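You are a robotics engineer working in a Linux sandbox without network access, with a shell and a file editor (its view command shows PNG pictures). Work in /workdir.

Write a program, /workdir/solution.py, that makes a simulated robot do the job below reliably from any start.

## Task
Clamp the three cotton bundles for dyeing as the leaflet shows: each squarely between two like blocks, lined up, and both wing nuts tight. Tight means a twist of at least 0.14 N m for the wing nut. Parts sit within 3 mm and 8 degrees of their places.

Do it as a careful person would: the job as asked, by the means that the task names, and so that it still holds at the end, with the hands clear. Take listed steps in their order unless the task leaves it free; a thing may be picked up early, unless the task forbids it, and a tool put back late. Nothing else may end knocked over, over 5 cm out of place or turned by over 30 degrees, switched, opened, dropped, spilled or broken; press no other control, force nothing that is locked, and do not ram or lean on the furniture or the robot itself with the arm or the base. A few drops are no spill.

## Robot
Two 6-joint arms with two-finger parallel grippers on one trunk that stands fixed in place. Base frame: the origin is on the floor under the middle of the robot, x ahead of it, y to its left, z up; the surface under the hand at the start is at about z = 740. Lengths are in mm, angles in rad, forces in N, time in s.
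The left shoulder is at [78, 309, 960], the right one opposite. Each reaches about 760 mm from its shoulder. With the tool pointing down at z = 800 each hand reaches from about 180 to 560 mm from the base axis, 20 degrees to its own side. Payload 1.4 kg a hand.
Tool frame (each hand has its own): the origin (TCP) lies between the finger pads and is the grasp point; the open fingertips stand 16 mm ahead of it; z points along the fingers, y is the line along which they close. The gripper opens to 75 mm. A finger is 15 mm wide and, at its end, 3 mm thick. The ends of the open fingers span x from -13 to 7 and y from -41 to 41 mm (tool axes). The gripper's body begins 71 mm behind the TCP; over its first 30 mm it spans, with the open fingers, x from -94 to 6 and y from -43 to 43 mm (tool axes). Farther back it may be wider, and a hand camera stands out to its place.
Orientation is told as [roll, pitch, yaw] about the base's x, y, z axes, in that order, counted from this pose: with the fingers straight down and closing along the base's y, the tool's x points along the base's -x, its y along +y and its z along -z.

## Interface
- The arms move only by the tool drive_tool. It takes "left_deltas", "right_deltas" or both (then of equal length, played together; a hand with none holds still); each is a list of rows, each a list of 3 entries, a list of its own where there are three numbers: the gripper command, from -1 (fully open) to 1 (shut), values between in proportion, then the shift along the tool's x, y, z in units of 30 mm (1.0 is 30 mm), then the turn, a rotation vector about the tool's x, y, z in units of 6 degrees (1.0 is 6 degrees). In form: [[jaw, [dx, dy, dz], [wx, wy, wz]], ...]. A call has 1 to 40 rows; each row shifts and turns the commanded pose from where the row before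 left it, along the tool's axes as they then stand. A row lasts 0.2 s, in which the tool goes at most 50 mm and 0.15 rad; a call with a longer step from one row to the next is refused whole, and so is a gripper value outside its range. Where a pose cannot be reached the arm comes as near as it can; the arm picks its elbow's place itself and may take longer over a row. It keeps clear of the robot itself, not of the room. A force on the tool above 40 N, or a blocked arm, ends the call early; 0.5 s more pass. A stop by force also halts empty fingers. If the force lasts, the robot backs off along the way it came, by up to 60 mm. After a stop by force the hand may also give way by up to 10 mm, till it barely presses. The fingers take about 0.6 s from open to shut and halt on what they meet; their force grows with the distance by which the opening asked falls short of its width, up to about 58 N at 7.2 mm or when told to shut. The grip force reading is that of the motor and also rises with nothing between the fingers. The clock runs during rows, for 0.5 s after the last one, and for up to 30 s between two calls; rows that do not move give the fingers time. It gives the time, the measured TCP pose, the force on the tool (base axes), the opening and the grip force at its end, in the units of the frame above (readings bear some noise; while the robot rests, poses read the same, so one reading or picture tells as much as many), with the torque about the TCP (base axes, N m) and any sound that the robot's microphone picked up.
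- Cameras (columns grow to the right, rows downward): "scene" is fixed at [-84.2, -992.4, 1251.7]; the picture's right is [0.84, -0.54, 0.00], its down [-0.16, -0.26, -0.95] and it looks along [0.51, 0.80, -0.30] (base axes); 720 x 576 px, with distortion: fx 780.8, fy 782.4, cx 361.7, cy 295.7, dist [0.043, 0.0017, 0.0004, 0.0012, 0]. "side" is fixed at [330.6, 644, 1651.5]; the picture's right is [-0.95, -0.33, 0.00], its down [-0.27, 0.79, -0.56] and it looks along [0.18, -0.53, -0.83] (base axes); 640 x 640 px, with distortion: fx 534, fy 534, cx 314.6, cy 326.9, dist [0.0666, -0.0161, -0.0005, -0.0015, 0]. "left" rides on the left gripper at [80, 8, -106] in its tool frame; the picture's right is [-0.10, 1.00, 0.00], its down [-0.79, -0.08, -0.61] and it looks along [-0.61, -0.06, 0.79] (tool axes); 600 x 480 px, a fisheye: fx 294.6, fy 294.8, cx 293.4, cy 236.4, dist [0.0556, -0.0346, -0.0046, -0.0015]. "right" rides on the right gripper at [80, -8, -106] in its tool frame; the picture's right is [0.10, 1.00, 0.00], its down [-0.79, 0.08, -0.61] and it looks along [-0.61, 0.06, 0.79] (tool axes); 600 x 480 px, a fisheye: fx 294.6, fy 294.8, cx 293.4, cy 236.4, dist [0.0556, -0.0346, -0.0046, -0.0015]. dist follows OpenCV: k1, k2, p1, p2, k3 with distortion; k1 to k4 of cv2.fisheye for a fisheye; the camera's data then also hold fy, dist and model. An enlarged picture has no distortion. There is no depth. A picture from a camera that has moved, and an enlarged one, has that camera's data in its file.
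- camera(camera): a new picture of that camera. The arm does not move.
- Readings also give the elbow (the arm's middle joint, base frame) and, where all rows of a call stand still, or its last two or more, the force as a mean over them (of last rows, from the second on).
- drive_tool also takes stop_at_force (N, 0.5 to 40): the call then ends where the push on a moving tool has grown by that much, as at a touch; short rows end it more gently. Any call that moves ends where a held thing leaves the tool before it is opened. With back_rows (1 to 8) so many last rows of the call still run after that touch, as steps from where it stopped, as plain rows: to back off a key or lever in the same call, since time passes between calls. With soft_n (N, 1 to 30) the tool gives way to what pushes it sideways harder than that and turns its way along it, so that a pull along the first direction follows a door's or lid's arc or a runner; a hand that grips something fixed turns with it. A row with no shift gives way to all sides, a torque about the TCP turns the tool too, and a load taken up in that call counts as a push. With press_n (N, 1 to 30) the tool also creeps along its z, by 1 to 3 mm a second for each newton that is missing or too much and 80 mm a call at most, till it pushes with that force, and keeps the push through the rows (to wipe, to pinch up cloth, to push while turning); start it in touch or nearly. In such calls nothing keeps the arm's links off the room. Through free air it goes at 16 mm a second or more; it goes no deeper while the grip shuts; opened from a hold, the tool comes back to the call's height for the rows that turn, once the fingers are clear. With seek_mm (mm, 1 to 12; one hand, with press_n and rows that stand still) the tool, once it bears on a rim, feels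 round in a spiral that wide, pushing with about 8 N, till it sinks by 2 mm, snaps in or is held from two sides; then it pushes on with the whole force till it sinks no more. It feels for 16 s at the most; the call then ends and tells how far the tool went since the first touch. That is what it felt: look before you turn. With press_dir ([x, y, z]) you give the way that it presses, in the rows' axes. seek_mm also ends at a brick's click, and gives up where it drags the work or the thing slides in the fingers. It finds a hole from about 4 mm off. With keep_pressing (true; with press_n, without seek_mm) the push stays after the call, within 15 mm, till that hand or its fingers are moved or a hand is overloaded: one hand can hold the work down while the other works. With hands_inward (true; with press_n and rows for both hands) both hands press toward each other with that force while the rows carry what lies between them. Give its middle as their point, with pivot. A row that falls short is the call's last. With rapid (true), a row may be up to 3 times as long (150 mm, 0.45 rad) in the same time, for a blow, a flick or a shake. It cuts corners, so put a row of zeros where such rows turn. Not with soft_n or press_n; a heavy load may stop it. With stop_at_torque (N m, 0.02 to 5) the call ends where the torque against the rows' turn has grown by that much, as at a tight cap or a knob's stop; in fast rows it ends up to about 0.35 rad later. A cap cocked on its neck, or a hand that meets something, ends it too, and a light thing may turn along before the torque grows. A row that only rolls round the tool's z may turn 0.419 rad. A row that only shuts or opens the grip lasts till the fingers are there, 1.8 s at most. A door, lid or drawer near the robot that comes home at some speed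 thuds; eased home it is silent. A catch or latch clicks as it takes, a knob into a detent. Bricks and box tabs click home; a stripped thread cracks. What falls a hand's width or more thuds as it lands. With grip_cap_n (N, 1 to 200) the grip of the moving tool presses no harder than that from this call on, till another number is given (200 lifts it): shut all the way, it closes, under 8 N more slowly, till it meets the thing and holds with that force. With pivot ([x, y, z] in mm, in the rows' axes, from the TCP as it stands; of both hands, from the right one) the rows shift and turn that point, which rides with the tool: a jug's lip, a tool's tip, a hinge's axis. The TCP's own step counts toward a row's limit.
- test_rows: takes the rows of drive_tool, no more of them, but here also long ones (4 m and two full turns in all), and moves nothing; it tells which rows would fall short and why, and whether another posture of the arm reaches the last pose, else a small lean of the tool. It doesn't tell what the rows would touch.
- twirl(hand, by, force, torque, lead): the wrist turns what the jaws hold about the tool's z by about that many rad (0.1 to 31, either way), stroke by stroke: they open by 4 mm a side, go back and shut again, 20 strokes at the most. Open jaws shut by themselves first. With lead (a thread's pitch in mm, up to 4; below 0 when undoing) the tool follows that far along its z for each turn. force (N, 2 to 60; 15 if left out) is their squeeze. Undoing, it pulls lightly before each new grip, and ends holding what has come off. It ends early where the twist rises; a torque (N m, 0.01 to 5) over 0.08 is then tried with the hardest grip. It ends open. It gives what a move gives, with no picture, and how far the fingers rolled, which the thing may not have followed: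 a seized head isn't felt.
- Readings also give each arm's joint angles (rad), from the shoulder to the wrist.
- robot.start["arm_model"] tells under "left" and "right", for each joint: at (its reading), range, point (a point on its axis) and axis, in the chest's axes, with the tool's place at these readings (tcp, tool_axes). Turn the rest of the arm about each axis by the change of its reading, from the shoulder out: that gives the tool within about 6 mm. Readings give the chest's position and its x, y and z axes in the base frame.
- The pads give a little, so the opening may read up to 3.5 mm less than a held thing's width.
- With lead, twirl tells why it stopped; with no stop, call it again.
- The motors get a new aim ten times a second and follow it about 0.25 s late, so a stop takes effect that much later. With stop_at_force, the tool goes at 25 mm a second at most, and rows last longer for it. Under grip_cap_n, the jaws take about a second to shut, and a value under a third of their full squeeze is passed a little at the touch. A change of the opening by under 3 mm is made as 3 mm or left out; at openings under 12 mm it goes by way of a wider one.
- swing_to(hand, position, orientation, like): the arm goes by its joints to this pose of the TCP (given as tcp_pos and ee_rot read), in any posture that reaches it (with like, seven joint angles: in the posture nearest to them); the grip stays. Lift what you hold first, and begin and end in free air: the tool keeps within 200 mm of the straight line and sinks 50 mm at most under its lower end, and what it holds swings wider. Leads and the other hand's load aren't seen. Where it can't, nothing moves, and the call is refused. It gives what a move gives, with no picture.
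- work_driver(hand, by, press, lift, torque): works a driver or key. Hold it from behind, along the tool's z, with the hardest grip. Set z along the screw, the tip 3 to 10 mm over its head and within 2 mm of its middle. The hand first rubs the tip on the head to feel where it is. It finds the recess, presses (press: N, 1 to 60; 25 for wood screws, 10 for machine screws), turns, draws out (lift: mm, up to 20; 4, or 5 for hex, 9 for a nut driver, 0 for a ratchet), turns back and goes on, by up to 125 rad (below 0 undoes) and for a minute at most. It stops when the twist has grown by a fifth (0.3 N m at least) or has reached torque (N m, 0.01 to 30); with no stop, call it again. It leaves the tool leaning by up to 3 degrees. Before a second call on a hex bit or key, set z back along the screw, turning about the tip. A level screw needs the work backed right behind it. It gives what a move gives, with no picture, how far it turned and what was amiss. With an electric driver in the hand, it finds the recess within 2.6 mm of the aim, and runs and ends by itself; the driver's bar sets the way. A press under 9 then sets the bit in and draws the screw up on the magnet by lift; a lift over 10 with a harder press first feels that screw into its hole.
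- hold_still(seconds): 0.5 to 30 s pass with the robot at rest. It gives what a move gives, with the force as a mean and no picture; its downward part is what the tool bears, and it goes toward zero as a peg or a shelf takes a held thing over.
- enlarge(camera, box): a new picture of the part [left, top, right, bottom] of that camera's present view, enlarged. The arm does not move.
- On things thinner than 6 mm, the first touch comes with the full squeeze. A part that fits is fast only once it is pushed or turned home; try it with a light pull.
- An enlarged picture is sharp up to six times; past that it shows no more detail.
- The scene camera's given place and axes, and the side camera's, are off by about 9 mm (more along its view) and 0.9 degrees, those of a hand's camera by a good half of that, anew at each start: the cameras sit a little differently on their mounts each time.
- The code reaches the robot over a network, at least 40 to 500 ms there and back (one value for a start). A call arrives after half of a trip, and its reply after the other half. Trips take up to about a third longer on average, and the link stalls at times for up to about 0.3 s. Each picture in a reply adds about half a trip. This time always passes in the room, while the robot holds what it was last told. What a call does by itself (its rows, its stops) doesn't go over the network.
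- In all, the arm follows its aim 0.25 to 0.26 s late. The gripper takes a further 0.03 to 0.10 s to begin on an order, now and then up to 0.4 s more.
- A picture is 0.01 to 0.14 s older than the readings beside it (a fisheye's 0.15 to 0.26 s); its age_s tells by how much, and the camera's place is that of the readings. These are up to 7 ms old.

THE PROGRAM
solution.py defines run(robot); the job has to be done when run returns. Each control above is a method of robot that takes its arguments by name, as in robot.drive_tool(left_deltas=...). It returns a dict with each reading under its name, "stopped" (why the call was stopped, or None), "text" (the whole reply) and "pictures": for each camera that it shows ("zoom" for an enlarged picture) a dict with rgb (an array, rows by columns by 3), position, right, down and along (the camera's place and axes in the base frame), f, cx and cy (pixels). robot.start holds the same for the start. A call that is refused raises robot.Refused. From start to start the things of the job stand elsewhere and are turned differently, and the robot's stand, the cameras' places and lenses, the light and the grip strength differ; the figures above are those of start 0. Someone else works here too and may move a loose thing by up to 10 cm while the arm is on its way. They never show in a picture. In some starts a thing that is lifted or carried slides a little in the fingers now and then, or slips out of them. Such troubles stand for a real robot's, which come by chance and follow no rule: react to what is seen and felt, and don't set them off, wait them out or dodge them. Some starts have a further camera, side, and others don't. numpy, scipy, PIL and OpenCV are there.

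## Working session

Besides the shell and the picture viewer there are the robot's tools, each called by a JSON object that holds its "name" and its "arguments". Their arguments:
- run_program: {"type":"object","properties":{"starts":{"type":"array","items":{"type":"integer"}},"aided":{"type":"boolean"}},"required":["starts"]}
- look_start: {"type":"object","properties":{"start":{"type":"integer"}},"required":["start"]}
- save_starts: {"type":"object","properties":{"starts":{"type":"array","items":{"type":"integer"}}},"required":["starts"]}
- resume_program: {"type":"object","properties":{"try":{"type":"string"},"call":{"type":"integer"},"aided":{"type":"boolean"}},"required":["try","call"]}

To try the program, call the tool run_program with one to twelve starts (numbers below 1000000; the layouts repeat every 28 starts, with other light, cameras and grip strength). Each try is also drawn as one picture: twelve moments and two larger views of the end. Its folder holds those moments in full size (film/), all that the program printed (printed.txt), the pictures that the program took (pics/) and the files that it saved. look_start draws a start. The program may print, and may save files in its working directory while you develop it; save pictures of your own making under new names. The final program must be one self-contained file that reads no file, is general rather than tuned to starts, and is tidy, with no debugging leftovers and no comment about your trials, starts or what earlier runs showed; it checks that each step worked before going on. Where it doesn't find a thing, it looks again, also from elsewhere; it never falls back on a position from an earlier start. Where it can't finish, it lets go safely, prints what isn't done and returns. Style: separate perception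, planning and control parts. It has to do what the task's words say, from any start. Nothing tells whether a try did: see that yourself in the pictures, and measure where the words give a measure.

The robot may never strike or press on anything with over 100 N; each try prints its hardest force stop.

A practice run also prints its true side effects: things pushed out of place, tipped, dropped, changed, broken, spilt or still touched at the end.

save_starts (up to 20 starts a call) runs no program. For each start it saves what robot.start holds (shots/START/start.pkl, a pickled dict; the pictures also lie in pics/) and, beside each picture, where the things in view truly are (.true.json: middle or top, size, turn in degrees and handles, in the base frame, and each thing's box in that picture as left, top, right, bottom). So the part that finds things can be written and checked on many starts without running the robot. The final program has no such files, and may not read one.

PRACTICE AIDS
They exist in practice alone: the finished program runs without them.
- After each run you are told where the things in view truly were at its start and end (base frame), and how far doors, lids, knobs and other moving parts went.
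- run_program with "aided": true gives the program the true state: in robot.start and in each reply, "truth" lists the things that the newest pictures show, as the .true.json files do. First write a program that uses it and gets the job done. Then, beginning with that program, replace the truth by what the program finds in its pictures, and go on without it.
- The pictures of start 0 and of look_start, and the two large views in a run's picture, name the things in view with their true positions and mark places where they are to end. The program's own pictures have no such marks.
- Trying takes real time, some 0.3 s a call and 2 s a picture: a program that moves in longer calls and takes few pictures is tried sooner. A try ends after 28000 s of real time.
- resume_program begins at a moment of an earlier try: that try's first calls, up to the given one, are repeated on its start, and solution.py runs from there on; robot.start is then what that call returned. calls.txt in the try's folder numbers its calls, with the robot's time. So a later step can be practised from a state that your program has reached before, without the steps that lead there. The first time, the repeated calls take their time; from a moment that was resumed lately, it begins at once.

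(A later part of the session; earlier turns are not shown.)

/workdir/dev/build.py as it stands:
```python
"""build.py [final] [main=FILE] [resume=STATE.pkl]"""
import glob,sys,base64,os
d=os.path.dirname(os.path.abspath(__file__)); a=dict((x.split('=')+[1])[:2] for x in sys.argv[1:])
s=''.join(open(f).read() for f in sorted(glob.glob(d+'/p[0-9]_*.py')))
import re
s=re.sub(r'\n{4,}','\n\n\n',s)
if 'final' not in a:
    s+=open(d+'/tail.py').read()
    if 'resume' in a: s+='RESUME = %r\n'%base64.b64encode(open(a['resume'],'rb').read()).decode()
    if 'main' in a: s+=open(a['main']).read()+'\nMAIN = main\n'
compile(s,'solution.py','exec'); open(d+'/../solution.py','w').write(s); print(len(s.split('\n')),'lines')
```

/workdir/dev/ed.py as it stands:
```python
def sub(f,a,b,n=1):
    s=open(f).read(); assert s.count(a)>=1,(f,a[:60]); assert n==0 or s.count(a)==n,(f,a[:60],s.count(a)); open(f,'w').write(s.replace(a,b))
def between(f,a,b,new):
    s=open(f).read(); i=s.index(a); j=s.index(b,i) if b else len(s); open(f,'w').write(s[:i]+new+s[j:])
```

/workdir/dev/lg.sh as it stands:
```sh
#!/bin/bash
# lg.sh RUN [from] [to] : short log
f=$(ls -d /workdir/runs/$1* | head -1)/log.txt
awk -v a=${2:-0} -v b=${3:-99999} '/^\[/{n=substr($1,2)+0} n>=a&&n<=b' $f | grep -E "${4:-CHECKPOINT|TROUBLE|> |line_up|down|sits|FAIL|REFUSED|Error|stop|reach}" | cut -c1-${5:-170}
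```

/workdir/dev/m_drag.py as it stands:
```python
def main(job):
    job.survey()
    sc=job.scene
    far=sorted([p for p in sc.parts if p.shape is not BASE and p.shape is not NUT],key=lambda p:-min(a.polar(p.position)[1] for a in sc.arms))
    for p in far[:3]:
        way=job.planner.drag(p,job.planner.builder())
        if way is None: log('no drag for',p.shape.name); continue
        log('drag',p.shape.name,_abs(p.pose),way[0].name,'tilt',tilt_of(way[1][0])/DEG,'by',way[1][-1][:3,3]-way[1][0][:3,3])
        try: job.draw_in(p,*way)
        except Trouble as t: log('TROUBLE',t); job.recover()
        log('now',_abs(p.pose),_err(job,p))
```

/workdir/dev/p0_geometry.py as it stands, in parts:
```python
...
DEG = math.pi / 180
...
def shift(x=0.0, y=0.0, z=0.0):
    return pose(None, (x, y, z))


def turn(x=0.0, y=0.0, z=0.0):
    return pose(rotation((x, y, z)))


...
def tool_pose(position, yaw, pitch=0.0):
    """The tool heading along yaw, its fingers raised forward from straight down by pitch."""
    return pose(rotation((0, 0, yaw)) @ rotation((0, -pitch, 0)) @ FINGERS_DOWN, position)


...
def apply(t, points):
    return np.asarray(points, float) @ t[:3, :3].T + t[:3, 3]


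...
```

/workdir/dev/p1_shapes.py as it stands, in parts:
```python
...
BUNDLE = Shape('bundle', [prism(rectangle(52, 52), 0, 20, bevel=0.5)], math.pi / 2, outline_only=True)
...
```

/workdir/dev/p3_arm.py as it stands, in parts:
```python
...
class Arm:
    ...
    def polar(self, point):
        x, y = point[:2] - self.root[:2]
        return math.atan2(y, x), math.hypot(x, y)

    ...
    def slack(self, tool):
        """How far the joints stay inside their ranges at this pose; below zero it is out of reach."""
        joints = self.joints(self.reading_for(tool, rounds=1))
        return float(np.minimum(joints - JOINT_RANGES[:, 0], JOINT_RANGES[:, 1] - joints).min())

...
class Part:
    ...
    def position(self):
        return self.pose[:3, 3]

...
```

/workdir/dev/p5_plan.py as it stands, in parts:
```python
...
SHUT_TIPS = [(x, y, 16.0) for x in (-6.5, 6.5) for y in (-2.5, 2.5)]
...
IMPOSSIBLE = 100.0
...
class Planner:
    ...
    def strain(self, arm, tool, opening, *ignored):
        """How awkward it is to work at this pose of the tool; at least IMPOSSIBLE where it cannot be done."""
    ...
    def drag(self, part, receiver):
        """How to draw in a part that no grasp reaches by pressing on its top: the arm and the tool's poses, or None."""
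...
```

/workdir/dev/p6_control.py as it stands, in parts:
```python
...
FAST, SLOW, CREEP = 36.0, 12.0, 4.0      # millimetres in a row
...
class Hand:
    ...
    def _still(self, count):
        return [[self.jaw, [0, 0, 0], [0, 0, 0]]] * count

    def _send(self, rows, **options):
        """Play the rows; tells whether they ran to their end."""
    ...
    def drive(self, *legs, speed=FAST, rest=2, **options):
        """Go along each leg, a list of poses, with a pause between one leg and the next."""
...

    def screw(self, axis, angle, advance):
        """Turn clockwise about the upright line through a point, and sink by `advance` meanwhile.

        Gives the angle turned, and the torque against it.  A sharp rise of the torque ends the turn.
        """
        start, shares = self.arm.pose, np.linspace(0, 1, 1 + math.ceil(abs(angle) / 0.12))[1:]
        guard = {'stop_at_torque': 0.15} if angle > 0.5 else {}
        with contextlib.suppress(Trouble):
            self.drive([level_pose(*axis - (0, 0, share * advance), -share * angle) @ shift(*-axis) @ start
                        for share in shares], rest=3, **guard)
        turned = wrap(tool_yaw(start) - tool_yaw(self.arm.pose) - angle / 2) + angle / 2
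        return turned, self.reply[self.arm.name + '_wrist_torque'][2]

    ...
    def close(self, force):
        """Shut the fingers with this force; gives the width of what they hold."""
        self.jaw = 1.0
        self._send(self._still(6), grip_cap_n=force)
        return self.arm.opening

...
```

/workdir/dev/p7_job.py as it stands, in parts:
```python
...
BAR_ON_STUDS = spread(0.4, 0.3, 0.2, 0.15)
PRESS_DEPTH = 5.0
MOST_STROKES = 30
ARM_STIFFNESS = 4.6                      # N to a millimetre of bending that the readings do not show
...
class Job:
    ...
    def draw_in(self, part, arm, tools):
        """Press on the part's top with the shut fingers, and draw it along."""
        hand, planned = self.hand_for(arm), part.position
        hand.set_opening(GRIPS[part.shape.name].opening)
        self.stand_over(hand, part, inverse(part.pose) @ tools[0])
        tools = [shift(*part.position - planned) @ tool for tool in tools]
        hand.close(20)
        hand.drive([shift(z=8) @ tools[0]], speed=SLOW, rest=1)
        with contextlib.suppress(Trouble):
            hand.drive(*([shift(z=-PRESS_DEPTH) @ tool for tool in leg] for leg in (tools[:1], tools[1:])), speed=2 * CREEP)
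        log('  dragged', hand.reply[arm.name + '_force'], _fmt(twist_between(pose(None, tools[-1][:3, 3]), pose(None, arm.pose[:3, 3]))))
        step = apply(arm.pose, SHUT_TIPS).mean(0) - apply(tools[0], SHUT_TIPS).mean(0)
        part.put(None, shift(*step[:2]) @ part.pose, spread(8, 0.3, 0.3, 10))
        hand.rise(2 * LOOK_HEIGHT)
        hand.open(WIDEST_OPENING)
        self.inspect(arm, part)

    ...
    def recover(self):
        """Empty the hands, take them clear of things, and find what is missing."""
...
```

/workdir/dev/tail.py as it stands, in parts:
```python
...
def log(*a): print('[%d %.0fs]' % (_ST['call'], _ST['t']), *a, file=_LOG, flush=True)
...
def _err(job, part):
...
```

```bash
cd /workdir/dev && ./lg.sh 034_start4 22 60 "." 200; echo; ./lg.sh 034_start2 22 60 "drag|now|drive" 200
```

```text
[22 58s] drive_tool left 6 {'grip_cap_n': 20} [692.0, 17.3, 830.8] F [-0.97, 0.51, -0.1] T [0.0, -0.02, -0.02] w 0.0 0.1 
[23 59s] drive_tool left 5  [695.7, 21.9, 789.6] F [-5.6, 2.2, 1.0] T [-0.04, -0.04, 0.05] w 0.0 0.1 
[24 67s] drive_tool left 35  [566.7, 215.8, 772.7] F [2.24, -0.36, -0.6] T [0.0, -0.01, -0.01] w 0.0 0.2 
[24 67s]   dragged [3.0, -0.1, -0.7] (-1.5 0.6 -4.9|0.0 0.0 0.0)
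[25 70s] drive_tool left 10  [552.0, 217.1, 863.3] F [-1.65, 0.06, -0.29] T [0.0, -0.02, -0.02] w 0.0 0.1 
[26 72s] drive_tool left 3  [551.1, 217.2, 861.5] F [-0.16, 0.14, -0.35] T [0.01, 0.02, 0.01] w 74.8 0.1 
[27 72s]   measure #56 base 10 OK sup 0.96 shown 0.66 d 232 (-1.5 -0.4 0.2|-0.6 0.0 -0.2) err [ 0.9 -0.8  0.3] 0.2
[27 72s]   measure #57 bundle 8 FAIL sup 0.09 shown 0.95 d 228 (19.0 37.2 -0.2|-0.0 -0.0 -29.6) 
[27 72s]   measure #58 bar 9 OK sup 0.96 shown 0.83 d 343 (0.1 -1.3 0.3|-0.7 0.1 0.1) err [-0.9 -1.4  0. ] -0.6
[27 72s]   measure #59 triangle 2 OK sup 0.83 shown 1.00 d 277 (-0.3 -0.0 0.4|-0.3 -0.7 0.4) err [-5.8  0.4 -0. ] -0.4
[27 72s]   measure #60 round 3 OK sup 0.94 shown 0.62 d 255 (0.4 0.3 0.7|-0.5 -0.4 0.0) err [ 1.4 -1.2  0.1] -0.1
[27 72s]   measure #61 square 1 OK sup 0.96 shown 0.33 d 365 (-0.5 -0.1 -0.4|0.1 -0.0 -0.7) err [ 1.4 -1.5 -0. ] -0.3
[27 72s]   measure #62 bundle 7 OK sup 0.91 shown 1.00 d 427 (0.0 0.2 0.2|0.0 0.4 -0.3) err [-0.   0.4  0. ] -0.0
[27 72s] TROUBLE in draw_in the bundle is not where it was
[27 72s] TROUBLE the bundle is not where it was
[27 72s] > recover
[28 74s] drive_tool left 3  [540.4, 218.8, 879.3] F [4.27, -0.82, 0.68] T [-0.02, 0.02, 0.03] w 74.8 0.0 
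[29 74s]   measure #63 base 10 OK sup 0.97 shown 0.70 d 250 (-0.1 -0.3 -0.2|-0.1 0.1 0.0) err [ 1.2 -0.8  0.2] 0.2
[29 74s]   measure #64 bar 9 OK sup 0.96 shown 0.84 d 361 (0.2 -0.7 0.3|-0.6 -0.1 0.2) err [-0.1 -1.4  0. ] -0.6
[29 74s]   measure #65 triangle 2 OK sup 0.82 shown 1.00 d 297 (-0.2 -0.0 0.5|-0.3 -0.8 0.4) err [-5.2  0.4 -0. ] -0.3
[29 74s]   measure #66 round 3 OK sup 0.93 shown 0.90 d 271 (0.4 0.3 0.9|-0.6 -0.2 -0.0) err [ 1.8 -1.1  0.2] -0.1
[29 74s]   measure #67 square 1 OK sup 0.92 shown 0.72 d 378 (-0.4 -0.2 0.3|0.4 -0.3 -0.4) err [ 1.4 -1.5 -0. ] -0.5
[29 74s]   measure #68 bundle 7 OK sup 0.88 shown 1.00 d 442 (0.2 0.5 0.0|-0.3 0.1 -0.3) err [0.1 0.2 0. ] -0.1
[30 78s] drive_tool left 14  [374.8, 169.4, 933.6] F [-0.61, 0.51, 0.44] T [-0.02, 0.03, 0.0] w 74.8 0.1 
[31 78s]   measure #69 base 10 OK sup 0.92 shown 0.97 d 337 (0.7 -3.5 0.1|-0.0 0.1 -0.1) err [ 1.1 -0.7  0.3] 0.3
[31 78s]   measure #70 round 3 OK sup 0.92 shown 1.00 d 372 (0.4 0.1 0.9|-0.5 0.5 0.1) err [ 1.3 -1.2  0.2] -0.1
[31 78s]   measure #71 round 0 OK sup 0.96 shown 0.77 d 359 (-0.3 0.0 0.4|-0.6 0.3 -0.0) err [ 1.8 -1.1  0. ] -0.4
[31 78s]   measure #72 triangle 2 OK sup 0.93 shown 1.00 d 442 (0.0 0.3 -0.6|-0.1 -0.4 -0.2) err [-5.7  0.6 -0.1] -0.2
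[31 78s]   adopt #73 bundle 8 OK sup 0.93 shown 1.00 d 538 (-1.2 0.3 -0.0|0.0 -0.0 -0.1) err [-0.7  0.4 -0. ] -1.3
[31 78s] now (707.3 17.4 740.0 yaw 146.7 tilt 0.0) err [-0.7  0.4 -0. ] -1.3
[31 78s] no drag for bar
[31 78s] drag bundle (612.3 -103.7 740.0 yaw 166.0 tilt 0.1) right tilt 24.000000000000004 by [-95.4  41.4  -0.7]
[31 78s] CHECKPOINT draw_in bundle7  
[32 84s] drive_tool left 17  [316.6, 416.9, 938.0] F [0.67, 0.66, 0.89] T [-0.01, 0.03, 0.04] w 74.8 0.1 
[33 89s] drive_tool right 20  [604.7, -105.1, 827.8] F [1.75, 0.62, 0.01] T [0.0, 0.01, -0.02] w 75.0 0.1 
[34 89s]   measure #74 bundle 7 OK sup 0.97 shown 1.00 d 189 (-2.9 -0.7 -1.0|0.0 -0.9 0.1) err [1.4 0.3 0. ] 0.1
[34 89s]   measure #75 bundle 6 OK sup 0.98 shown 0.40 d 165 (0.2 0.1 1.0|0.4 0.0 -0.4) err [ 2.5  0.8 -0. ] 0.1
[34 89s]   measure #76 bundle 8 OK sup 0.96 shown 0.51 d 304 (-0.9 -0.6 -0.1|0.5 0.1 0.4) err [-0.   0.4  0. ] -1.0
[34 89s]   measure #77 base 10 OK sup 0.92 shown 0.28 d 336 (0.5 -1.4 -0.3|-0.1 -0.2 0.2) err [ 1.2 -0.8  0.3] 0.3
[35 96s] drive_tool right 6 {'grip_cap_n': 20} [605.5, -105.6, 828.5] F [0.35, 0.18, -0.17] T [-0.01, 0.01, 0.02] w 0.0 0.1 
[36 98s] drive_tool right 5  [608.9, -103.5, 789.8] F [-5.1, -1.8, -0.8] T [0.05, -0.01, -0.01] w 0.0 0.0 
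[37 102s] drive_tool right 20  [523.3, -63.0, 777.6] F [0.95, -1.38, 5.74] T [-0.05, -0.02, 0.03] w 0.0 0.1 
[37 102s]   dragged [-0.4, -1.0, 4.7] (11.1 -1.6 -0.7|0.0 0.0 0.0)
[38 105s] drive_tool right 10  [503.8, -69.0, 860.1] F [0.1, -0.08, 0.09] T [0.01, -0.03, 0.01] w 0.0 0.1 
[39 107s] drive_tool right 3  [502.3, -68.2, 860.3] F [-0.91, -0.39, -0.3] T [-0.02, 0.0, 0.0] w 74.5 0.0 
[40 107s]   measure #78 bundle 7 OK sup 0.96 shown 1.00 d 238 (-1.8 -0.2 0.4|0.2 -0.5 7.2) err [1.4 3.5 0. ] 0.2
[40 107s]   measure #79 base 10 OK sup 0.89 shown 0.90 d 347 (-3.4 -0.2 1.0|0.4 0.2 0.3) err [ 1.  -0.4  0.3] 0.2
[40 107s]   measure #80 nut 12 OK sup 0.70 shown 1.00 d 218 (0.1 0.8 -1.1|0.1 -0.1 0.2) err [2.7 1.4 0. ] -0.3
[40 107s]   measure #81 nut 11 OK sup 0.68 shown 0.81 d 214 (-0.7 0.2 -0.8|0.8 -0.0 2.5) err [2.7 1.1 0.1] -0.0
[40 107s]   measure #82 bundle 6 OK sup 0.98 shown 1.00 d 264 (-0.1 -1.5 -0.3|0.1 -0.5 0.2) err [ 1.5  0.9 -0.2] -0.0
[40 107s]   measure #83 bundle 8 OK sup 0.94 shown 1.00 d 376 (0.1 -0.6 0.2|0.8 0.2 0.5) err [0.2 0.2 0. ] -1.1
[40 107s] now (526.9 -68.5 740.0 yaw 173.0 tilt 0.3) err [1.9 0.5 0. ] -0.0
[40 107s] left errors [-0.6  0.   0.1  1.5  2.2 -4.7  0.3  0.1  0.6  0.  -0.1  0.1] [ 7.6 -3.8  2.2]
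[40 107s] right errors [ 0.4 -0.3  0.4  1.1 -0.9 -2.4  0.5  0.4  0.7  0.   0.   0.1] [ 9.  -2.2  3.4]
[40 107s] 0 round (422.8 407.1 740.0 yaw 177.6 tilt 0.1)
[40 107s] 1 square (574.5 512.0 740.0 yaw 1.6 tilt 0.1)
[40 107s] 2 triangle (617.3 329.9 739.9 yaw 14.8 tilt 0.4)
[40 107s] 3 round (488.2 373.1 740.1 yaw 165.9 tilt 0.2)
[40 107s] 4 square (399.8 480.4 740.0 yaw 158.8 tilt 0.0)
[40 107s] 5 triangle (465.8 594.6 740.0 yaw 31.6 tilt 0.0)
[40 107s] 6 bundle (558.5 -209.1 739.8 yaw 143.0 tilt 0.3)
[40 107s] 7 bundle (526.9 -68.5 740.0 yaw 173.0 tilt 0.3)
[40 107s] 8 bundle (708.2 17.2 740.0 yaw 146.9 tilt 0.1)
[40 107s] 9 bar (700.3 369.1 740.0 yaw 85.5 tilt 1.3)
[40 107s] 10 base (475.9 151.5 740.2 yaw -73.8 tilt 0.2)
[40 107s] 11 nut (419.7 -94.1 740.2 yaw 25.0 tilt 0.1)
[40 107s] 12 nut (468.7 -146.1 740.0 yaw 124.7 tilt 0.1)
[40 107s] CHECKPOINT end

[23 51s] drive_tool left 5  [582.2, 522.0, 823.7] F [2.24, 0.75, -0.34] T [-0.04, 0.0, -0.03] w 56.0 0.1 
[25 57s] drive_tool left 6 {'grip_cap_n': 20} [583.4, 522.1, 825.1] F [-0.37, -0.15, -0.16] T [0.01, 0.0, 0.0] w 0.0 10.8 
[26 58s] drive_tool left 5  [593.6, 524.2, 786.3] F [-4.8, -1.2, 0.8] T [0.01, -0.04, 0.01] w 0.0 10.7 
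[27 62s] drive_tool left 17  [512.0, 506.4, 766.6] F [3.75, 1.25, -0.88] T [-0.01, 0.04, 0.0] w 0.0 10.8 
[27 62s]   dragged [3.9, 1.0, -0.5] (-0.7 0.5 -7.6|0.0 0.0 0.0)
[28 65s] drive_tool left 10  [510.5, 506.4, 857.3] F [-1.24, -0.29, -0.45] T [0.02, 0.01, 0.0] w 0.0 11.1 
[29 67s] drive_tool left 3  [510.7, 505.9, 858.7] F [-0.43, -0.14, -0.2] T [0.01, 0.02, -0.02] w 74.9 0.1 
[30 67s] now (555.5 510.4 740.0 yaw 94.2 tilt 0.0) err [-4.5 -3.6 -0. ] 0.2
[30 67s] drag bundle (600.6 -213.9 739.9 yaw 154.4 tilt 0.2) right tilt 14.999999999999995 by [-27.6 -39.5  -0.4]
[31 74s] drive_tool left 24  [319.1, 429.8, 940.9] F [-0.52, 0.13, 0.92] T [-0.03, 0.01, 0.0] w 74.9 0.0 
[32 78s] drive_tool right 17  [597.7, -214.6, 827.4] F [-2.93, -0.54, 0.02] T [0.02, -0.03, 0.0] w 75.0 0.1 
[34 85s] drive_tool right 6 {'grip_cap_n': 20} [597.3, -215.7, 825.9] F [0.46, 0.13, -0.17] T [0.02, -0.06, -0.02] w 0.8 0.0 
[35 86s] drive_tool right 5  [598.4, -208.7, 790.0] F [-2.0, -0.8, 0.6] T [0.02, 0.03, 0.04] w 0.8 0.0 
[36 90s] drive_tool right 14  [581.9, -244.7, 777.5] F [1.97, 2.23, 7.06] T [0.05, 0.03, -0.03] w 0.7 0.0 
[36 90s]   dragged [1.1, 2.2, 8.3] (10.4 6.3 -0.8|0.0 0.0 0.0)
[37 92s] drive_tool right 10  [563.1, -249.3, 861.9] F [-2.02, -0.54, -0.89] T [0.05, -0.01, -0.04] w 0.8 0.0 
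[38 94s] drive_tool right 3  [561.7, -250.3, 861.0] F [2.28, 0.24, -0.11] T [0.03, 0.0, 0.02] w 75.0 0.0 
[39 94s] now (579.6 -245.4 739.9 yaw 152.0 tilt 0.4) err [ 0.6 -1.4 -0.1] 0.0
```

```bash
cd /workdir/dev && ./lg.sh 034_start4 17 22 "drag|drive|bundle 8" 200; ls ../runs/034_start4/film ../runs/034_start4/pics | head -50; cat ../runs/034_start4/calls.txt | sed -n 20,28p | cut -c1-200
```

```text
[17 39s]   measure #51 bundle 8 OK sup 0.96 shown 1.00 d 440 (-1.5 0.8 -0.3|1.0 -0.0 -1.1) err [-1.7  0.2 -0.1] -0.7
[18 44s] drive_tool right 18  [444.3, -408.2, 930.5] F [0.83, -0.59, 0.31] T [0.02, 0.03, 0.01] w 75.0 0.0 
[19 44s] drag bundle (706.2 16.9 739.9 yaw 147.3 tilt 0.2) left tilt 50.99999999999999 by [-130.3  195.3    1.6]
[20 51s] drive_tool left 24  [691.2, 18.5, 828.5] F [0.24, -0.63, -0.37] T [-0.02, -0.01, 0.01] w 75.0 0.1 
[21 51s]   measure #54 bundle 8 OK sup 0.95 shown 1.00 d 168 (-5.3 -2.4 0.4|0.4 -0.9 0.2) err [ 0.1 -0.2 -0.1] -0.7
[22 58s] drive_tool left 6 {'grip_cap_n': 20} [692.0, 17.3, 830.8] F [-0.97, 0.51, -0.1] T [0.0, -0.02, -0.02] w 0.0 0.1 
../runs/034_start4/film:
00_0s.png
01_7s.png
02_24s.png
03_30s.png
04_35s.png
05_44s.png
06_58s.png
07_67s.png
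08_74s.png
09_84s.png
10_102s.png
11_107s.png

../runs/034_start4/pics:
000_left.json
000_left.png
000_right.json
000_right.png
000_scene.json
000_scene.png
000_side.json
000_side.png
001_zoom.json
001_zoom.png
002_left.json
002_left.png
003_zoom.json
003_zoom.png
004_right.json
004_right.png
005_zoom.json
005_zoom.png
007_zoom.json
007_zoom.png
011_left.json
011_left.png
014_left.json
014_left.png
017_left.json
017_left.png
020_right.json
020_right.png
022_right.json
022_right.png
025_right.json
025_right.png
028_left.json
028_left.png
036_left.json
20 50.7 s drive_tool
21 50.8 s camera
22 57.6 s drive_tool
23 59.2 s drive_tool
24 66.9 s drive_tool
25 69.5 s drive_tool
26 71.6 s drive_tool
27 71.7 s camera
28 74.2 s drive_tool
```

View /workdir/runs/034_start4/film.png

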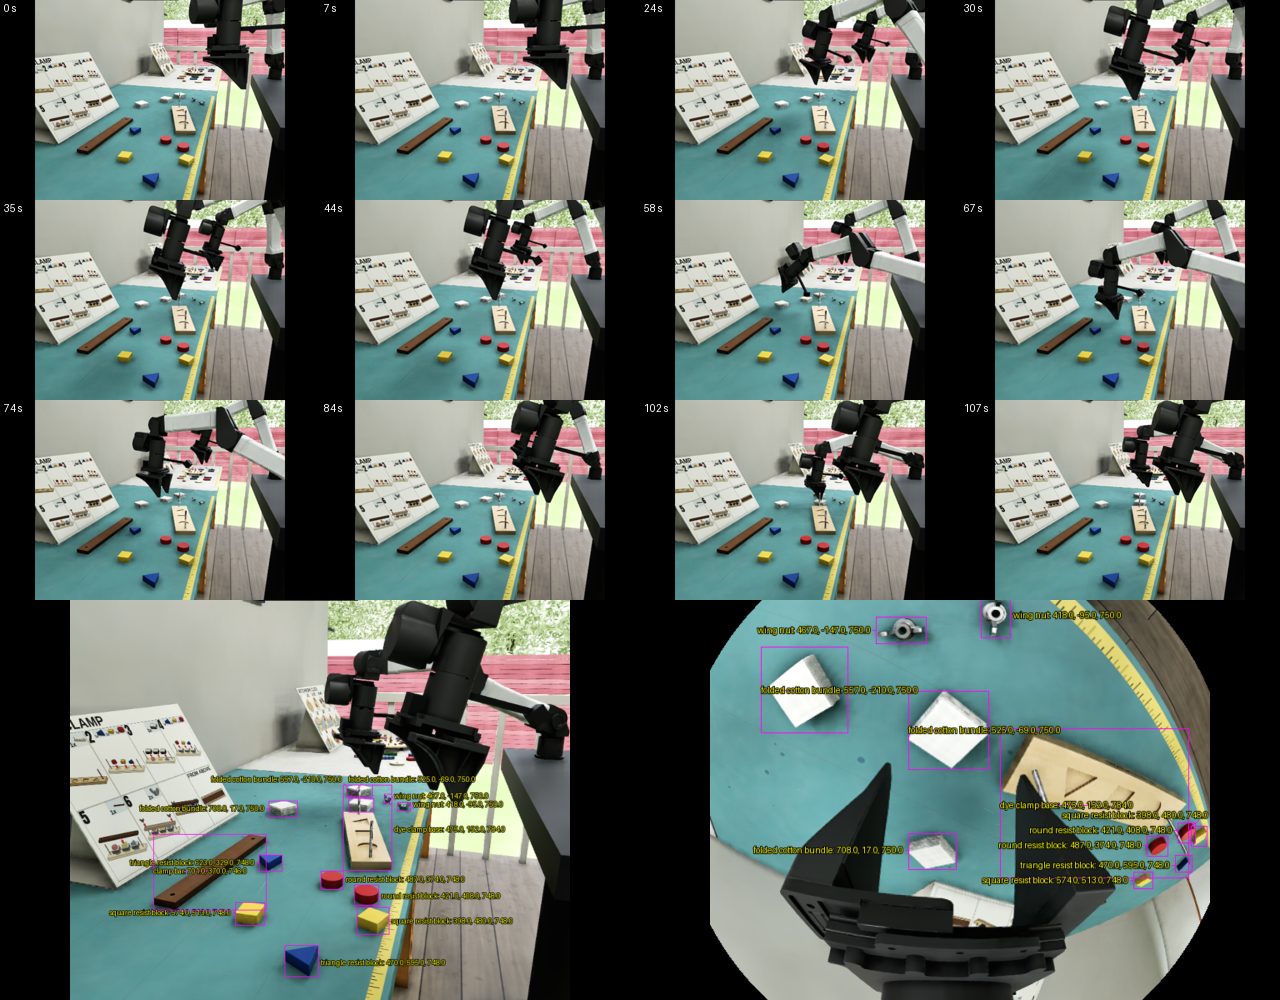

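```bash
cd /workdir/dev && python - <<'E'
from ed import *
between('p7_job.py',"        hand.close(20)\n","        log('  dragged'","""        hand.close(20)
        hand.drag(tools)
""")
sub('p7_job.py',"PRESS_DEPTH = 5.0\n","")
sub('p6_control.py',"    def screw(self",'''    def drag(self, tools):
        """Go along the poses while pressing down lightly."""
        self.drive([shift(z=3) @ tools[0]], speed=SLOW, rest=1)
        press = {'press_n': 5, 'press_dir': (-tools[0][2, :3]).tolist()}
        self._send(self._still(6), keep_pressing=True, **press)
        sunk = shift(z=(self.arm.pose - tools[0])[2, 3])
        with contextlib.suppress(Trouble):
            self.drive([sunk @ tool for tool in tools[1:]], speed=2 * CREEP, **press)

    def screw(self''')
E
python build.py main=m_drag.py
```

```text
2138 lines
```

{"name": "run_program", "arguments": {"starts": [4,3,25], "aided": true}}

```text
start 4: the program ran to its end; ended at 101 s after 37 calls; force stops 0; side effects: none; picture: runs/035_start4/film.png
truly, at the start (base frame, mm): dye clamp base middle [475.0, 152.0, 784.0], turned -74.0 degrees; round resist block middle [421.0, 408.0, 748.0], turned -65.0 degrees; round resist block middle [487.0, 374.0, 748.0], turned -110.0 degrees; folded cotton bundle middle [708.0, 17.0, 750.0], turned -122.0 degrees; square resist block middle [398.0, 480.0, 748.0], turned 69.0 degrees; square resist block middle [574.0, 513.0, 748.0], turned -88.0 degrees; folded cotton bundle middle [612.0, -104.0, 750.0], turned -14.0 degrees; triangle resist block middle [470.0, 595.0, 748.0], turned -88.0 degrees; triangle resist block middle [623.0, 329.0, 748.0], turned -105.0 degrees; folded cotton bundle middle [557.0, -210.0, 750.0], turned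 -127.0 degrees; clamp bar middle [701.0, 370.0, 746.0], turned 86.0 degrees; wing nut middle [418.0, -95.0, 750.0], turned -155.0 degrees; wing nut middle [467.0, -147.0, 750.0], turned -55.0 degrees
truly, at the end (base frame, mm): dye clamp base middle [475.0, 152.0, 784.0], turned -74.0 degrees; round resist block middle [421.0, 408.0, 748.0], turned -65.0 degrees; round resist block middle [487.0, 374.0, 748.0], turned -110.0 degrees; folded cotton bundle middle [708.0, 17.0, 750.0], turned -122.0 degrees; square resist block middle [398.0, 480.0, 748.0], turned 69.0 degrees; square resist block middle [574.0, 513.0, 748.0], turned -88.0 degrees; folded cotton bundle middle [528.0, -64.0, 750.0], turned -7.0 degrees; triangle resist block middle [470.0, 595.0, 748.0], turned -88.0 degrees; triangle resist block middle [623.0, 329.0, 748.0], turned -105.0 degrees; folded cotton bundle middle [557.0, -210.0, 750.0], turned -127.0 degrees; clamp bar middle [701.0, 370.0, 746.0], turned 86.0 degrees; wing nut middle [418.0, -95.0, 750.0], turned -155.0 degrees; wing nut middle [467.0, -147.0, 750.0], turned -55.0 degrees
calls 37 sim 100.9 cpu 18 missing []

start 3: the program ran to its end; ended at 72 s after 28 calls; force stops 0; side effects: none; picture: runs/035_start3/film.png
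truly, at the start (base frame, mm): dye clamp base middle [483.0, 265.0, 784.0], turned 120.0 degrees; round resist block middle [430.0, 481.0, 748.0], turned -86.0 degrees; round resist block middle [520.0, 543.0, 748.0], turned -115.0 degrees; folded cotton bundle middle [557.0, 15.0, 750.0], turned -104.0 degrees; square resist block middle [456.0, 571.0, 748.0], turned -98.0 degrees; square resist block middle [526.0, 675.0, 748.0], turned -146.0 degrees; folded cotton bundle middle [591.0, -83.0, 750.0], turned 104.0 degrees; triangle resist block middle [386.0, 614.0, 748.0], turned -104.0 degrees; triangle resist block middle [508.0, 474.0, 748.0], turned -66.0 degrees; folded cotton bundle middle [548.0, -223.0, 750.0], turned -66.0 degrees; clamp bar middle [688.0, 353.0, 746.0], turned -107.0 degrees; wing nut middle [519.0, -58.0, 750.0], turned 75.0 degrees; wing nut middle [470.0, 38.0, 750.0], turned 20.0 degrees
truly, at the end (base frame, mm): dye clamp base middle [483.0, 265.0, 784.0], turned 120.0 degrees; round resist block middle [430.0, 481.0, 748.0], turned -86.0 degrees; round resist block middle [520.0, 543.0, 748.0], turned -115.0 degrees; folded cotton bundle middle [558.0, 46.0, 750.0], turned -102.0 degrees; square resist block middle [456.0, 571.0, 748.0], turned -98.0 degrees; square resist block middle [526.0, 675.0, 748.0], turned -146.0 degrees; folded cotton bundle middle [591.0, -83.0, 750.0], turned 104.0 degrees; triangle resist block middle [386.0, 614.0, 748.0], turned -104.0 degrees; triangle resist block middle [508.0, 474.0, 748.0], turned -66.0 degrees; folded cotton bundle middle [548.0, -223.0, 750.0], turned -66.0 degrees; clamp bar middle [688.0, 353.0, 746.0], turned -107.0 degrees; wing nut middle [519.0, -58.0, 750.0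], turned 75.0 degrees; wing nut middle [470.0, 38.0, 750.0], turned 20.0 degrees; centre medallion middle [455.0, -615.0, 744.0], turned -90.0 degrees; dye clamp leaflet middle [866.0, 227.0, 873.0], turned -90.0 degrees; red fabric petal middle [401.0, -715.0, 746.0], turned -88.0 degrees
calls 28 sim 71.5 cpu 15 missing []

start 25: the program ran to its end; ended at 107 s after 42 calls; force stops 0; side effects: none; picture: runs/035_start25/film.png
truly, at the start (base frame, mm): dye clamp base middle [517.0, 87.0, 784.0], turned -79.0 degrees; round resist block middle [412.0, 212.0, 748.0], turned -105.0 degrees; round resist block middle [446.0, 316.0, 748.0], turned -87.0 degrees; folded cotton bundle middle [614.0, -128.0, 750.0], turned -133.0 degrees; square resist block middle [502.0, 389.0, 748.0], turned -83.0 degrees; square resist block middle [683.0, 500.0, 748.0], turned -127.0 degrees; folded cotton bundle middle [569.0, -223.0, 750.0], turned -75.0 degrees; triangle resist block middle [506.0, 469.0, 748.0], turned -66.0 degrees; triangle resist block middle [536.0, 313.0, 748.0], turned -67.0 degrees; folded cotton bundle middle [677.0, -254.0, 750.0], turned -52.0 degrees; clamp bar middle [650.0, 165.0, 746.0], turned -90.0 degrees; wing nut middle [436.0, -149.0, 750.0], turned -103.0 degrees; wing nut middle [393.0, -262.0, 750.0], turned -52.0 degrees
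truly, at the end (base frame, mm): dye clamp base middle [517.0, 87.0, 784.0], turned -79.0 degrees; round resist block middle [412.0, 212.0, 748.0], turned -105.0 degrees; round resist block middle [446.0, 316.0, 748.0], turned -87.0 degrees; folded cotton bundle middle [614.0, -128.0, 750.0], turned -133.0 degrees; square resist block middle [502.0, 389.0, 748.0], turned -83.0 degrees; square resist block middle [493.0, 564.0, 748.0], turned -114.0 degrees; folded cotton bundle middle [569.0, -223.0, 750.0], turned -75.0 degrees; triangle resist block middle [506.0, 469.0, 748.0], turned -66.0 degrees; triangle resist block middle [536.0, 313.0, 748.0], turned -67.0 degrees; folded cotton bundle middle [570.0, -332.0, 750.0], turned -60.0 degrees; clamp bar middle [650.0, 165.0, 746.0], turned -90.0 degrees; wing nut middle [436.0, -149.0, 750.0], turned -103.0 degrees; wing nut middle [393.0, -262.0, 750.0], turned -52.0 degrees
calls 42 sim 106.9 cpu 20 missing []
```

```bash
cd /workdir/dev && ./lg.sh 035_start4 19 28 "drag|drive|bundle 8" 260; echo; ./lg.sh 035_start25 19 60 "drag|press|TROU" 260;  ./lg.sh 035_start3 19 60 "drag|press|TROU" 260; python pics.py 035_start4 21; cat pics.py
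```

```text
[19 43s] drag bundle (705.6 17.0 739.8 yaw 147.4 tilt 0.1) left tilt 50.99999999999999 by [-130.3  195.3    1.6]
[20 50s] drive_tool left 24  [691.4, 17.2, 832.0] F [-3.92, 1.16, 0.44] T [-0.02, -0.02, 0.01] w 75.0 0.1 
[21 50s]   measure #54 bundle 8 OK sup 0.95 shown 1.00 d 169 (-4.6 -2.7 -0.3|0.3 -0.9 0.3) err [-0.6 -0.1 -0.2] -0.4
[22 57s] drive_tool left 6 {'grip_cap_n': 20} [689.8, 17.7, 828.2] F [0.69, -0.29, -0.19] T [0.0, 0.02, -0.02] w 0.0 0.0 
[23 59s] drive_tool left 5  [695.9, 20.9, 787.1] F [-4.0, 2.1, 0.2] T [0.04, 0.0, -0.01] w 0.0 0.1 
[24 61s] drive_tool left 6 {'keep_pressing': True, 'press_n': 5, 'press_dir': [0.7771459614569709, -0.0, 0.6293203910498375]} [703.3, 16.3, 782.0] F [-2.94, 1.24, 2.2] T [-0.01, -0.03, -0.02] w 0.0 0.2 
[25 68s] drive_tool left 33 {'press_n': 5, 'press_dir': [0.7771459614569709, -0.0, 0.6293203910498375]} [590.0, 201.3, 756.9] F [4.9, -4.44, 7.53] T [-0.02, -0.07, -0.02] w 0.0 0.1 
[25 68s]   dragged [5.3, -4.1, 6.8] (21.3 -14.4 -21.4|0.0 0.0 0.0)
[26 71s] drive_tool left 10  [557.6, 212.9, 835.6] F [-1.69, 0.48, -0.05] T [-0.02, -0.02, 0.01] w 0.0 0.1 
[27 72s] drive_tool left 3  [558.2, 213.2, 836.4] F [-0.05, 0.1, -0.77] T [-0.02, -0.01, 0.01] w 14.0 0.1 
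[27 72s] no drag for bar
[27 72s] drag bundle (611.3 -103.4 740.0 yaw 166.2 tilt 0.1) right tilt 14.999999999999995 by [-96.1  41.4  -0.1]
[28 77s] drive_tool left 20  [318.5, 421.8, 943.9] F [0.13, 0.53, 0.38] T [0.0, 0.03, 0.04] w 14.0 0.1 

[19 42s] drag square (676.3 495.6 740.0 yaw 53.7 tilt 0.1) left tilt 26.999999999999996 by [-193.1   62.2    0.6]
[26 61s] drive_tool left 6 {'keep_pressing': True, 'press_n': 5, 'press_dir': [2.779890061746716e-17, -0.4539904997395467, 0.8910065241883679]} [680.7, 504.2, 776.7] F [-4.14, -1.12, 3.25] T [-0.01, 0.05, 0.01] w 0.0 9.1 
[27 68s] drive_tool left 30 {'press_n': 5, 'press_dir': [2.779890061746716e-17, -0.4539904997395467, 0.8910065241883679]} [490.4, 572.0, 774.0] F [3.72, 0.39, 7.42] T [-0.07, -0.06, -0.04] w 0.0 9.4 
[27 68s]   dragged [3.9, 0.9, 6.4] (8.0 5.7 -0.1|0.0 0.0 0.0)
[30 72s] drag bundle (671.1 -252.5 739.9 yaw 127.9 tilt 0.1) right tilt 21.0 by [-114.3  -79.6    0.2]
[38 98s] drive_tool right 6 {'keep_pressing': True, 'press_n': 5, 'press_dir': [2.1943708116382607e-17, 0.35836794954530027, 0.9335804264972017]} [676.4, -252.4, 778.2] F [-1.81, 0.17, 4.46] T [0.04, 0.06, 0.03] w 0.0 0.0 
[39 102s] drive_tool right 21 {'press_n': 5, 'press_dir': [2.1943708116382607e-17, 0.35836794954530027, 0.9335804264972017]} [581.7, -329.3, 775.2] F [3.81, 1.54, 7.02] T [0.02, -0.04, 0.02] w 0.0 0.2 
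[39 102s]   dragged [4.0, 2.0, 6.9] (20.5 2.4 -2.2|0.0 0.0 0.0)
[42 107s] no drag for bar
[19 47s] no drag for bar
[19 47s] no drag for square
[19 47s] drag bundle (556.8 15.0 740.0 yaw 165.8 tilt 0.2) left tilt 21.0 by [ 0.5 39.3 -0. ]
[24 64s] drive_tool left 6 {'keep_pressing': True, 'press_n': 5, 'press_dir': [0.35836794954530027, -0.0, 0.9335804264972017]} [551.6, 11.9, 779.0] F [0.59, -0.23, 5.37] T [0.06, 0.08, -0.01] w 0.0 6.2 
[25 67s] drive_tool left 8 {'press_n': 5, 'press_dir': [0.35836794954530027, -0.0, 0.9335804264972017]} [557.9, 39.9, 777.9] F [-3.93, -0.16, 4.66] T [-0.04, 0.01, 0.02] w 0.0 5.7 
[25 67s]   dragged [-2.5, -0.9, 4.6] (5.5 -12.1 -1.0|0.0 0.0 0.0)
"""pics.py RUN call... -> m.png"""
from fitview import *
run=folder(sys.argv[1]); ims=[]
for c in map(int,sys.argv[2:]):
    im=picture(run,c)['rgb'].copy(); im=cv2.resize(im,(600,int(600*im.shape[0]/im.shape[1]))); cv2.putText(im,'c%d'%c,(4,22),0,.7,(255,0,0),2); ims.append(im)
mont(ims,cols=min(3,len(ims)),w=600 if len(ims)<7 else 480)
```

```bash
cd /workdir/dev && cat > m_drag2.py <<'E'
def main(job):
    sc=job.scene; pl=job.planner; arm=sc.arms[0]
    p=max([p for p in sc.parts if p.shape is BUNDLE],key=lambda p:p.position[0])
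    def way(roll,pitch,step):
        out=[]
        for s in np.linspace(0,1,3):
            point=p.position+s*np.array(step)+(0,0,20)
            tool = tool_pose((0, 0, 0), arm.polar(point)[0], pitch*DEG) @ turn(z=roll*DEG)
            tips = apply(tool, SHUT_TIPS)
            tool[:3, 3] = point - (*tips[:, :2].mean(0), tips[:, 2].min()); out.append(tool)
        return out
    for roll,pitch,step in ((90,47,(-25,10,0)),(-90,47,(-25,10,0)),(0,45,(-20,10,0)),(0,38,(-20,10,0)),(45,45,(-20,10,0))):
        t=way(roll,pitch,step); log('TRY',roll,pitch,[round(pl.strain(arm,x,0,p),1) for x in t],arm.slack(t[0]))
        if pl.strain(arm,t[0],0,p)>=IMPOSSIBLE: continue
        before=p.position.copy()
        try: job.draw_in(p,arm,t)
        except Trouble as e: log('TROUBLE',e); job.recover()
        log('MOVED',p.position-before,_err(job,p))
E
ls ../runs/035_start4/*.pkl; python build.py main=m_drag2.py resume=../runs/035_start4/state_0019.pkl
```

```text
../runs/035_start4/fits.pkl
../runs/035_start4/state_0019.pkl
../runs/035_start4/state_0027.pkl
../runs/035_start4/state_0037.pkl
2146 lines
```

{"name": "resume_program", "arguments": {"try": "035_start4", "call": 19, "aided": true}}

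```text
start 4: the program ran to its end; ended at 99 s after 20 calls; force stops 0; side effects: none; picture: runs/036_start4/film.png
truly, at the start (base frame, mm): dye clamp base middle [475.0, 152.0, 784.0], turned -74.0 degrees; round resist block middle [421.0, 408.0, 748.0], turned -65.0 degrees; round resist block middle [487.0, 374.0, 748.0], turned -110.0 degrees; folded cotton bundle middle [708.0, 17.0, 750.0], turned -122.0 degrees; square resist block middle [398.0, 480.0, 748.0], turned 69.0 degrees; square resist block middle [574.0, 513.0, 748.0], turned -88.0 degrees; folded cotton bundle middle [612.0, -104.0, 750.0], turned -14.0 degrees; triangle resist block middle [470.0, 595.0, 748.0], turned -88.0 degrees; triangle resist block middle [623.0, 329.0, 748.0], turned -105.0 degrees; folded cotton bundle middle [557.0, -210.0, 750.0], turned -127.0 degrees; clamp bar middle [701.0, 370.0, 746.0], turned 86.0 degrees; wing nut middle [418.0, -95.0, 750.0], turned -155.0 degrees; wing nut middle [467.0, -147.0, 750.0], turned -55.0 degrees
truly, at the end (base frame, mm): dye clamp base middle [475.0, 152.0, 784.0], turned -74.0 degrees; round resist block middle [421.0, 408.0, 748.0], turned -65.0 degrees; round resist block middle [487.0, 374.0, 748.0], turned -110.0 degrees; folded cotton bundle middle [696.0, 24.0, 750.0], turned -123.0 degrees; square resist block middle [398.0, 480.0, 748.0], turned 69.0 degrees; square resist block middle [574.0, 513.0, 748.0], turned -88.0 degrees; folded cotton bundle middle [612.0, -104.0, 750.0], turned -14.0 degrees; triangle resist block middle [470.0, 595.0, 748.0], turned -88.0 degrees; triangle resist block middle [623.0, 329.0, 748.0], turned -105.0 degrees; folded cotton bundle middle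 [557.0, -210.0, 750.0], turned -127.0 degrees; clamp bar middle [701.0, 370.0, 746.0], turned 86.0 degrees; wing nut middle [418.0, -95.0, 750.0], turned -155.0 degrees; wing nut middle [467.0, -147.0, 750.0], turned -55.0 degrees; centre medallion middle [505.0, -665.0, 744.0], turned -90.0 degrees; dye clamp leaflet middle [907.0, 280.0, 873.0], turned -92.0 degrees; red fabric petal middle [451.0, -765.0, 746.0], turned -88.0 degrees
calls 39 sim 98.8 cpu 2 missing []
```

```bash
cd /workdir/dev && ./lg.sh 036_start4 19 99 "TRY|MOVED|drag|press|TROU" 300 | sed 's/{.*}//'
```

```text
[19 0s] TRY 90 47 [np.float64(0.2), np.float64(0.2), np.float64(0.2)] 0.2948224268188472
[24 63s] drive_tool left 6  [700.3, 20.8, 776.0] F [-3.77, 1.92, 2.66] T [-0.01, -0.02, -0.02] w 0.0 0.0 
[25 65s] drive_tool left 7  [680.7, 28.4, 773.0] F [-0.79, 0.04, 6.32] T [-0.07, -0.02, 0.02] w 0.0 0.0 
[25 65s]   dragged [-1.5, 0.6, 7.0] (10.1 -5.0 -3.8|0.0 0.0 0.0)
[26 67s] TROUBLE in draw_in the arm did not get there
[26 67s] TROUBLE the arm did not get there
[27 69s] MOVED [-12.9   4.9  -0. ] err [-3.2 -2.1 -0.2] 0.8
[27 69s] TRY -90 47 [np.float64(0.2), np.float64(0.2), np.float64(0.2)] 0.3852107610815554
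[29 76s] TROUBLE in draw_in the arm did not get there
[29 76s] TROUBLE the arm did not get there
[29 76s] MOVED [0. 0. 0.] err [-3.2 -2.1 -0.2] 0.8
[29 76s] TRY 0 45 [213.8, np.float64(0.3), np.float64(0.0)] -0.10722943561036036
[29 76s] TRY 0 38 [236.0, 236.0, 236.0] -0.36
[29 76s] TRY 45 45 [np.float64(0.6), np.float64(0.1), np.float64(0.1)] 0.07817535011844118
[36 93s] drive_tool left 6  [693.2, 24.6, 778.4] F [-2.0, 1.15, 2.59] T [-0.03, -0.03, 0.02] w 0.0 4.6 
[37 95s] drive_tool left 7  [678.5, 31.4, 776.5] F [1.16, -0.53, 7.11] T [-0.03, -0.01, 0.02] w 0.0 4.8 
[37 95s]   dragged [1.4, -1.4, 6.6] (12.0 -5.3 -4.7|0.0 0.0 0.0)
[38 97s] TROUBLE in draw_in the arm did not get there
[38 97s] TROUBLE the arm did not get there
[39 99s] MOVED [-4.5  6.2 -0. ] err [-7.7  4.1 -0.2] -0.2
```

```bash
cd /workdir/dev && ./lg.sh 036_start4 19 99 "drive|TROU" 330 | sed 's/{.*}//'
```

```text
[20 52s] drive_tool left 40  [690.2, 22.0, 821.9] F [-1.07, 0.34, 0.41] T [0.01, 0.01, -0.03] w 75.0 0.0 
[22 59s] drive_tool left 6  [689.7, 21.1, 820.9] F [-0.57, 0.34, 0.09] T [-0.01, -0.01, -0.01] w 0.0 0.0 
[23 61s] drive_tool left 5  [694.9, 24.1, 780.8] F [-3.4, 1.0, 0.9] T [-0.04, 0.03, -0.01] w 0.0 0.0 
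[24 63s] drive_tool left 6  [700.3, 20.8, 776.0] F [-3.77, 1.92, 2.66] T [-0.01, -0.02, -0.02] w 0.0 0.0 
[25 65s] drive_tool left 7  [680.7, 28.4, 773.0] F [-0.79, 0.04, 6.32] T [-0.07, -0.02, 0.02] w 0.0 0.0 
[26 67s] drive_tool left 10  [673.5, 32.3, 835.8] F [1.54, -1.06, -1.4] T [0.03, 0.01, 0.01] w 0.0 0.0 
[26 67s] TROUBLE in draw_in the arm did not get there
[26 67s] TROUBLE the arm did not get there
[27 69s] drive_tool left 3  [672.5, 31.3, 836.4] F [1.25, -0.57, -0.68] T [-0.01, -0.04, 0.03] w 14.0 0.0 
[28 74s] drive_tool left 40  [528.8, 92.6, 822.7] F [-0.9, 1.1, 0.5] T [0.03, -0.01, -0.05] w 74.3 0.1  left hand out of reach, approached as far as the arm can: row 17 (row 17: the arm can't take that pose from this posture; short by 1.0 mm and 0.052 rad)
[29 76s] drive_tool left 7  [531.1, 96.4, 820.5] F [2.37, -1.43, -0.03] T [0.06, 0.0, 0.0] w 74.3 0.1 
[29 76s] TROUBLE in draw_in the arm did not get there
[29 76s] TROUBLE the arm did not get there
[30 80s] drive_tool left 14  [682.3, 27.4, 827.4] F [0.68, -0.41, 0.63] T [-0.01, 0.0, 0.04] w 74.3 0.1 
[32 82s] drive_tool left 5  [681.7, 29.0, 825.8] F [-1.01, 0.26, -0.13] T [-0.02, 0.03, 0.02] w 74.3 0.1 
[34 89s] drive_tool left 6  [681.8, 28.9, 826.1] F [-0.19, 0.2, -0.21] T [0.02, -0.01, -0.03] w 0.0 4.1 
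[35 91s] drive_tool left 5  [686.8, 28.4, 783.2] F [0.0, -0.2, 0.6] T [0.01, 0.04, -0.04] w 0.0 4.3 
[36 93s] drive_tool left 6  [693.2, 24.6, 778.4] F [-2.0, 1.15, 2.59] T [-0.03, -0.03, 0.02] w 0.0 4.6 
[37 95s] drive_tool left 7  [678.5, 31.4, 776.5] F [1.16, -0.53, 7.11] T [-0.03, -0.01, 0.02] w 0.0 4.8 
[38 97s] drive_tool left 10  [667.6, 36.7, 844.2] F [-2.26, 1.33, -0.76] T [0.01, -0.03, -0.03] w 0.0 4.4 
[38 97s] TROUBLE in draw_in the arm did not get there
[38 97s] TROUBLE the arm did not get there
[39 99s] drive_tool left 3  [667.3, 36.3, 844.1] F [0.53, -0.12, 0.01] T [0.01, -0.02, -0.01] w 14.0 0.0 
```

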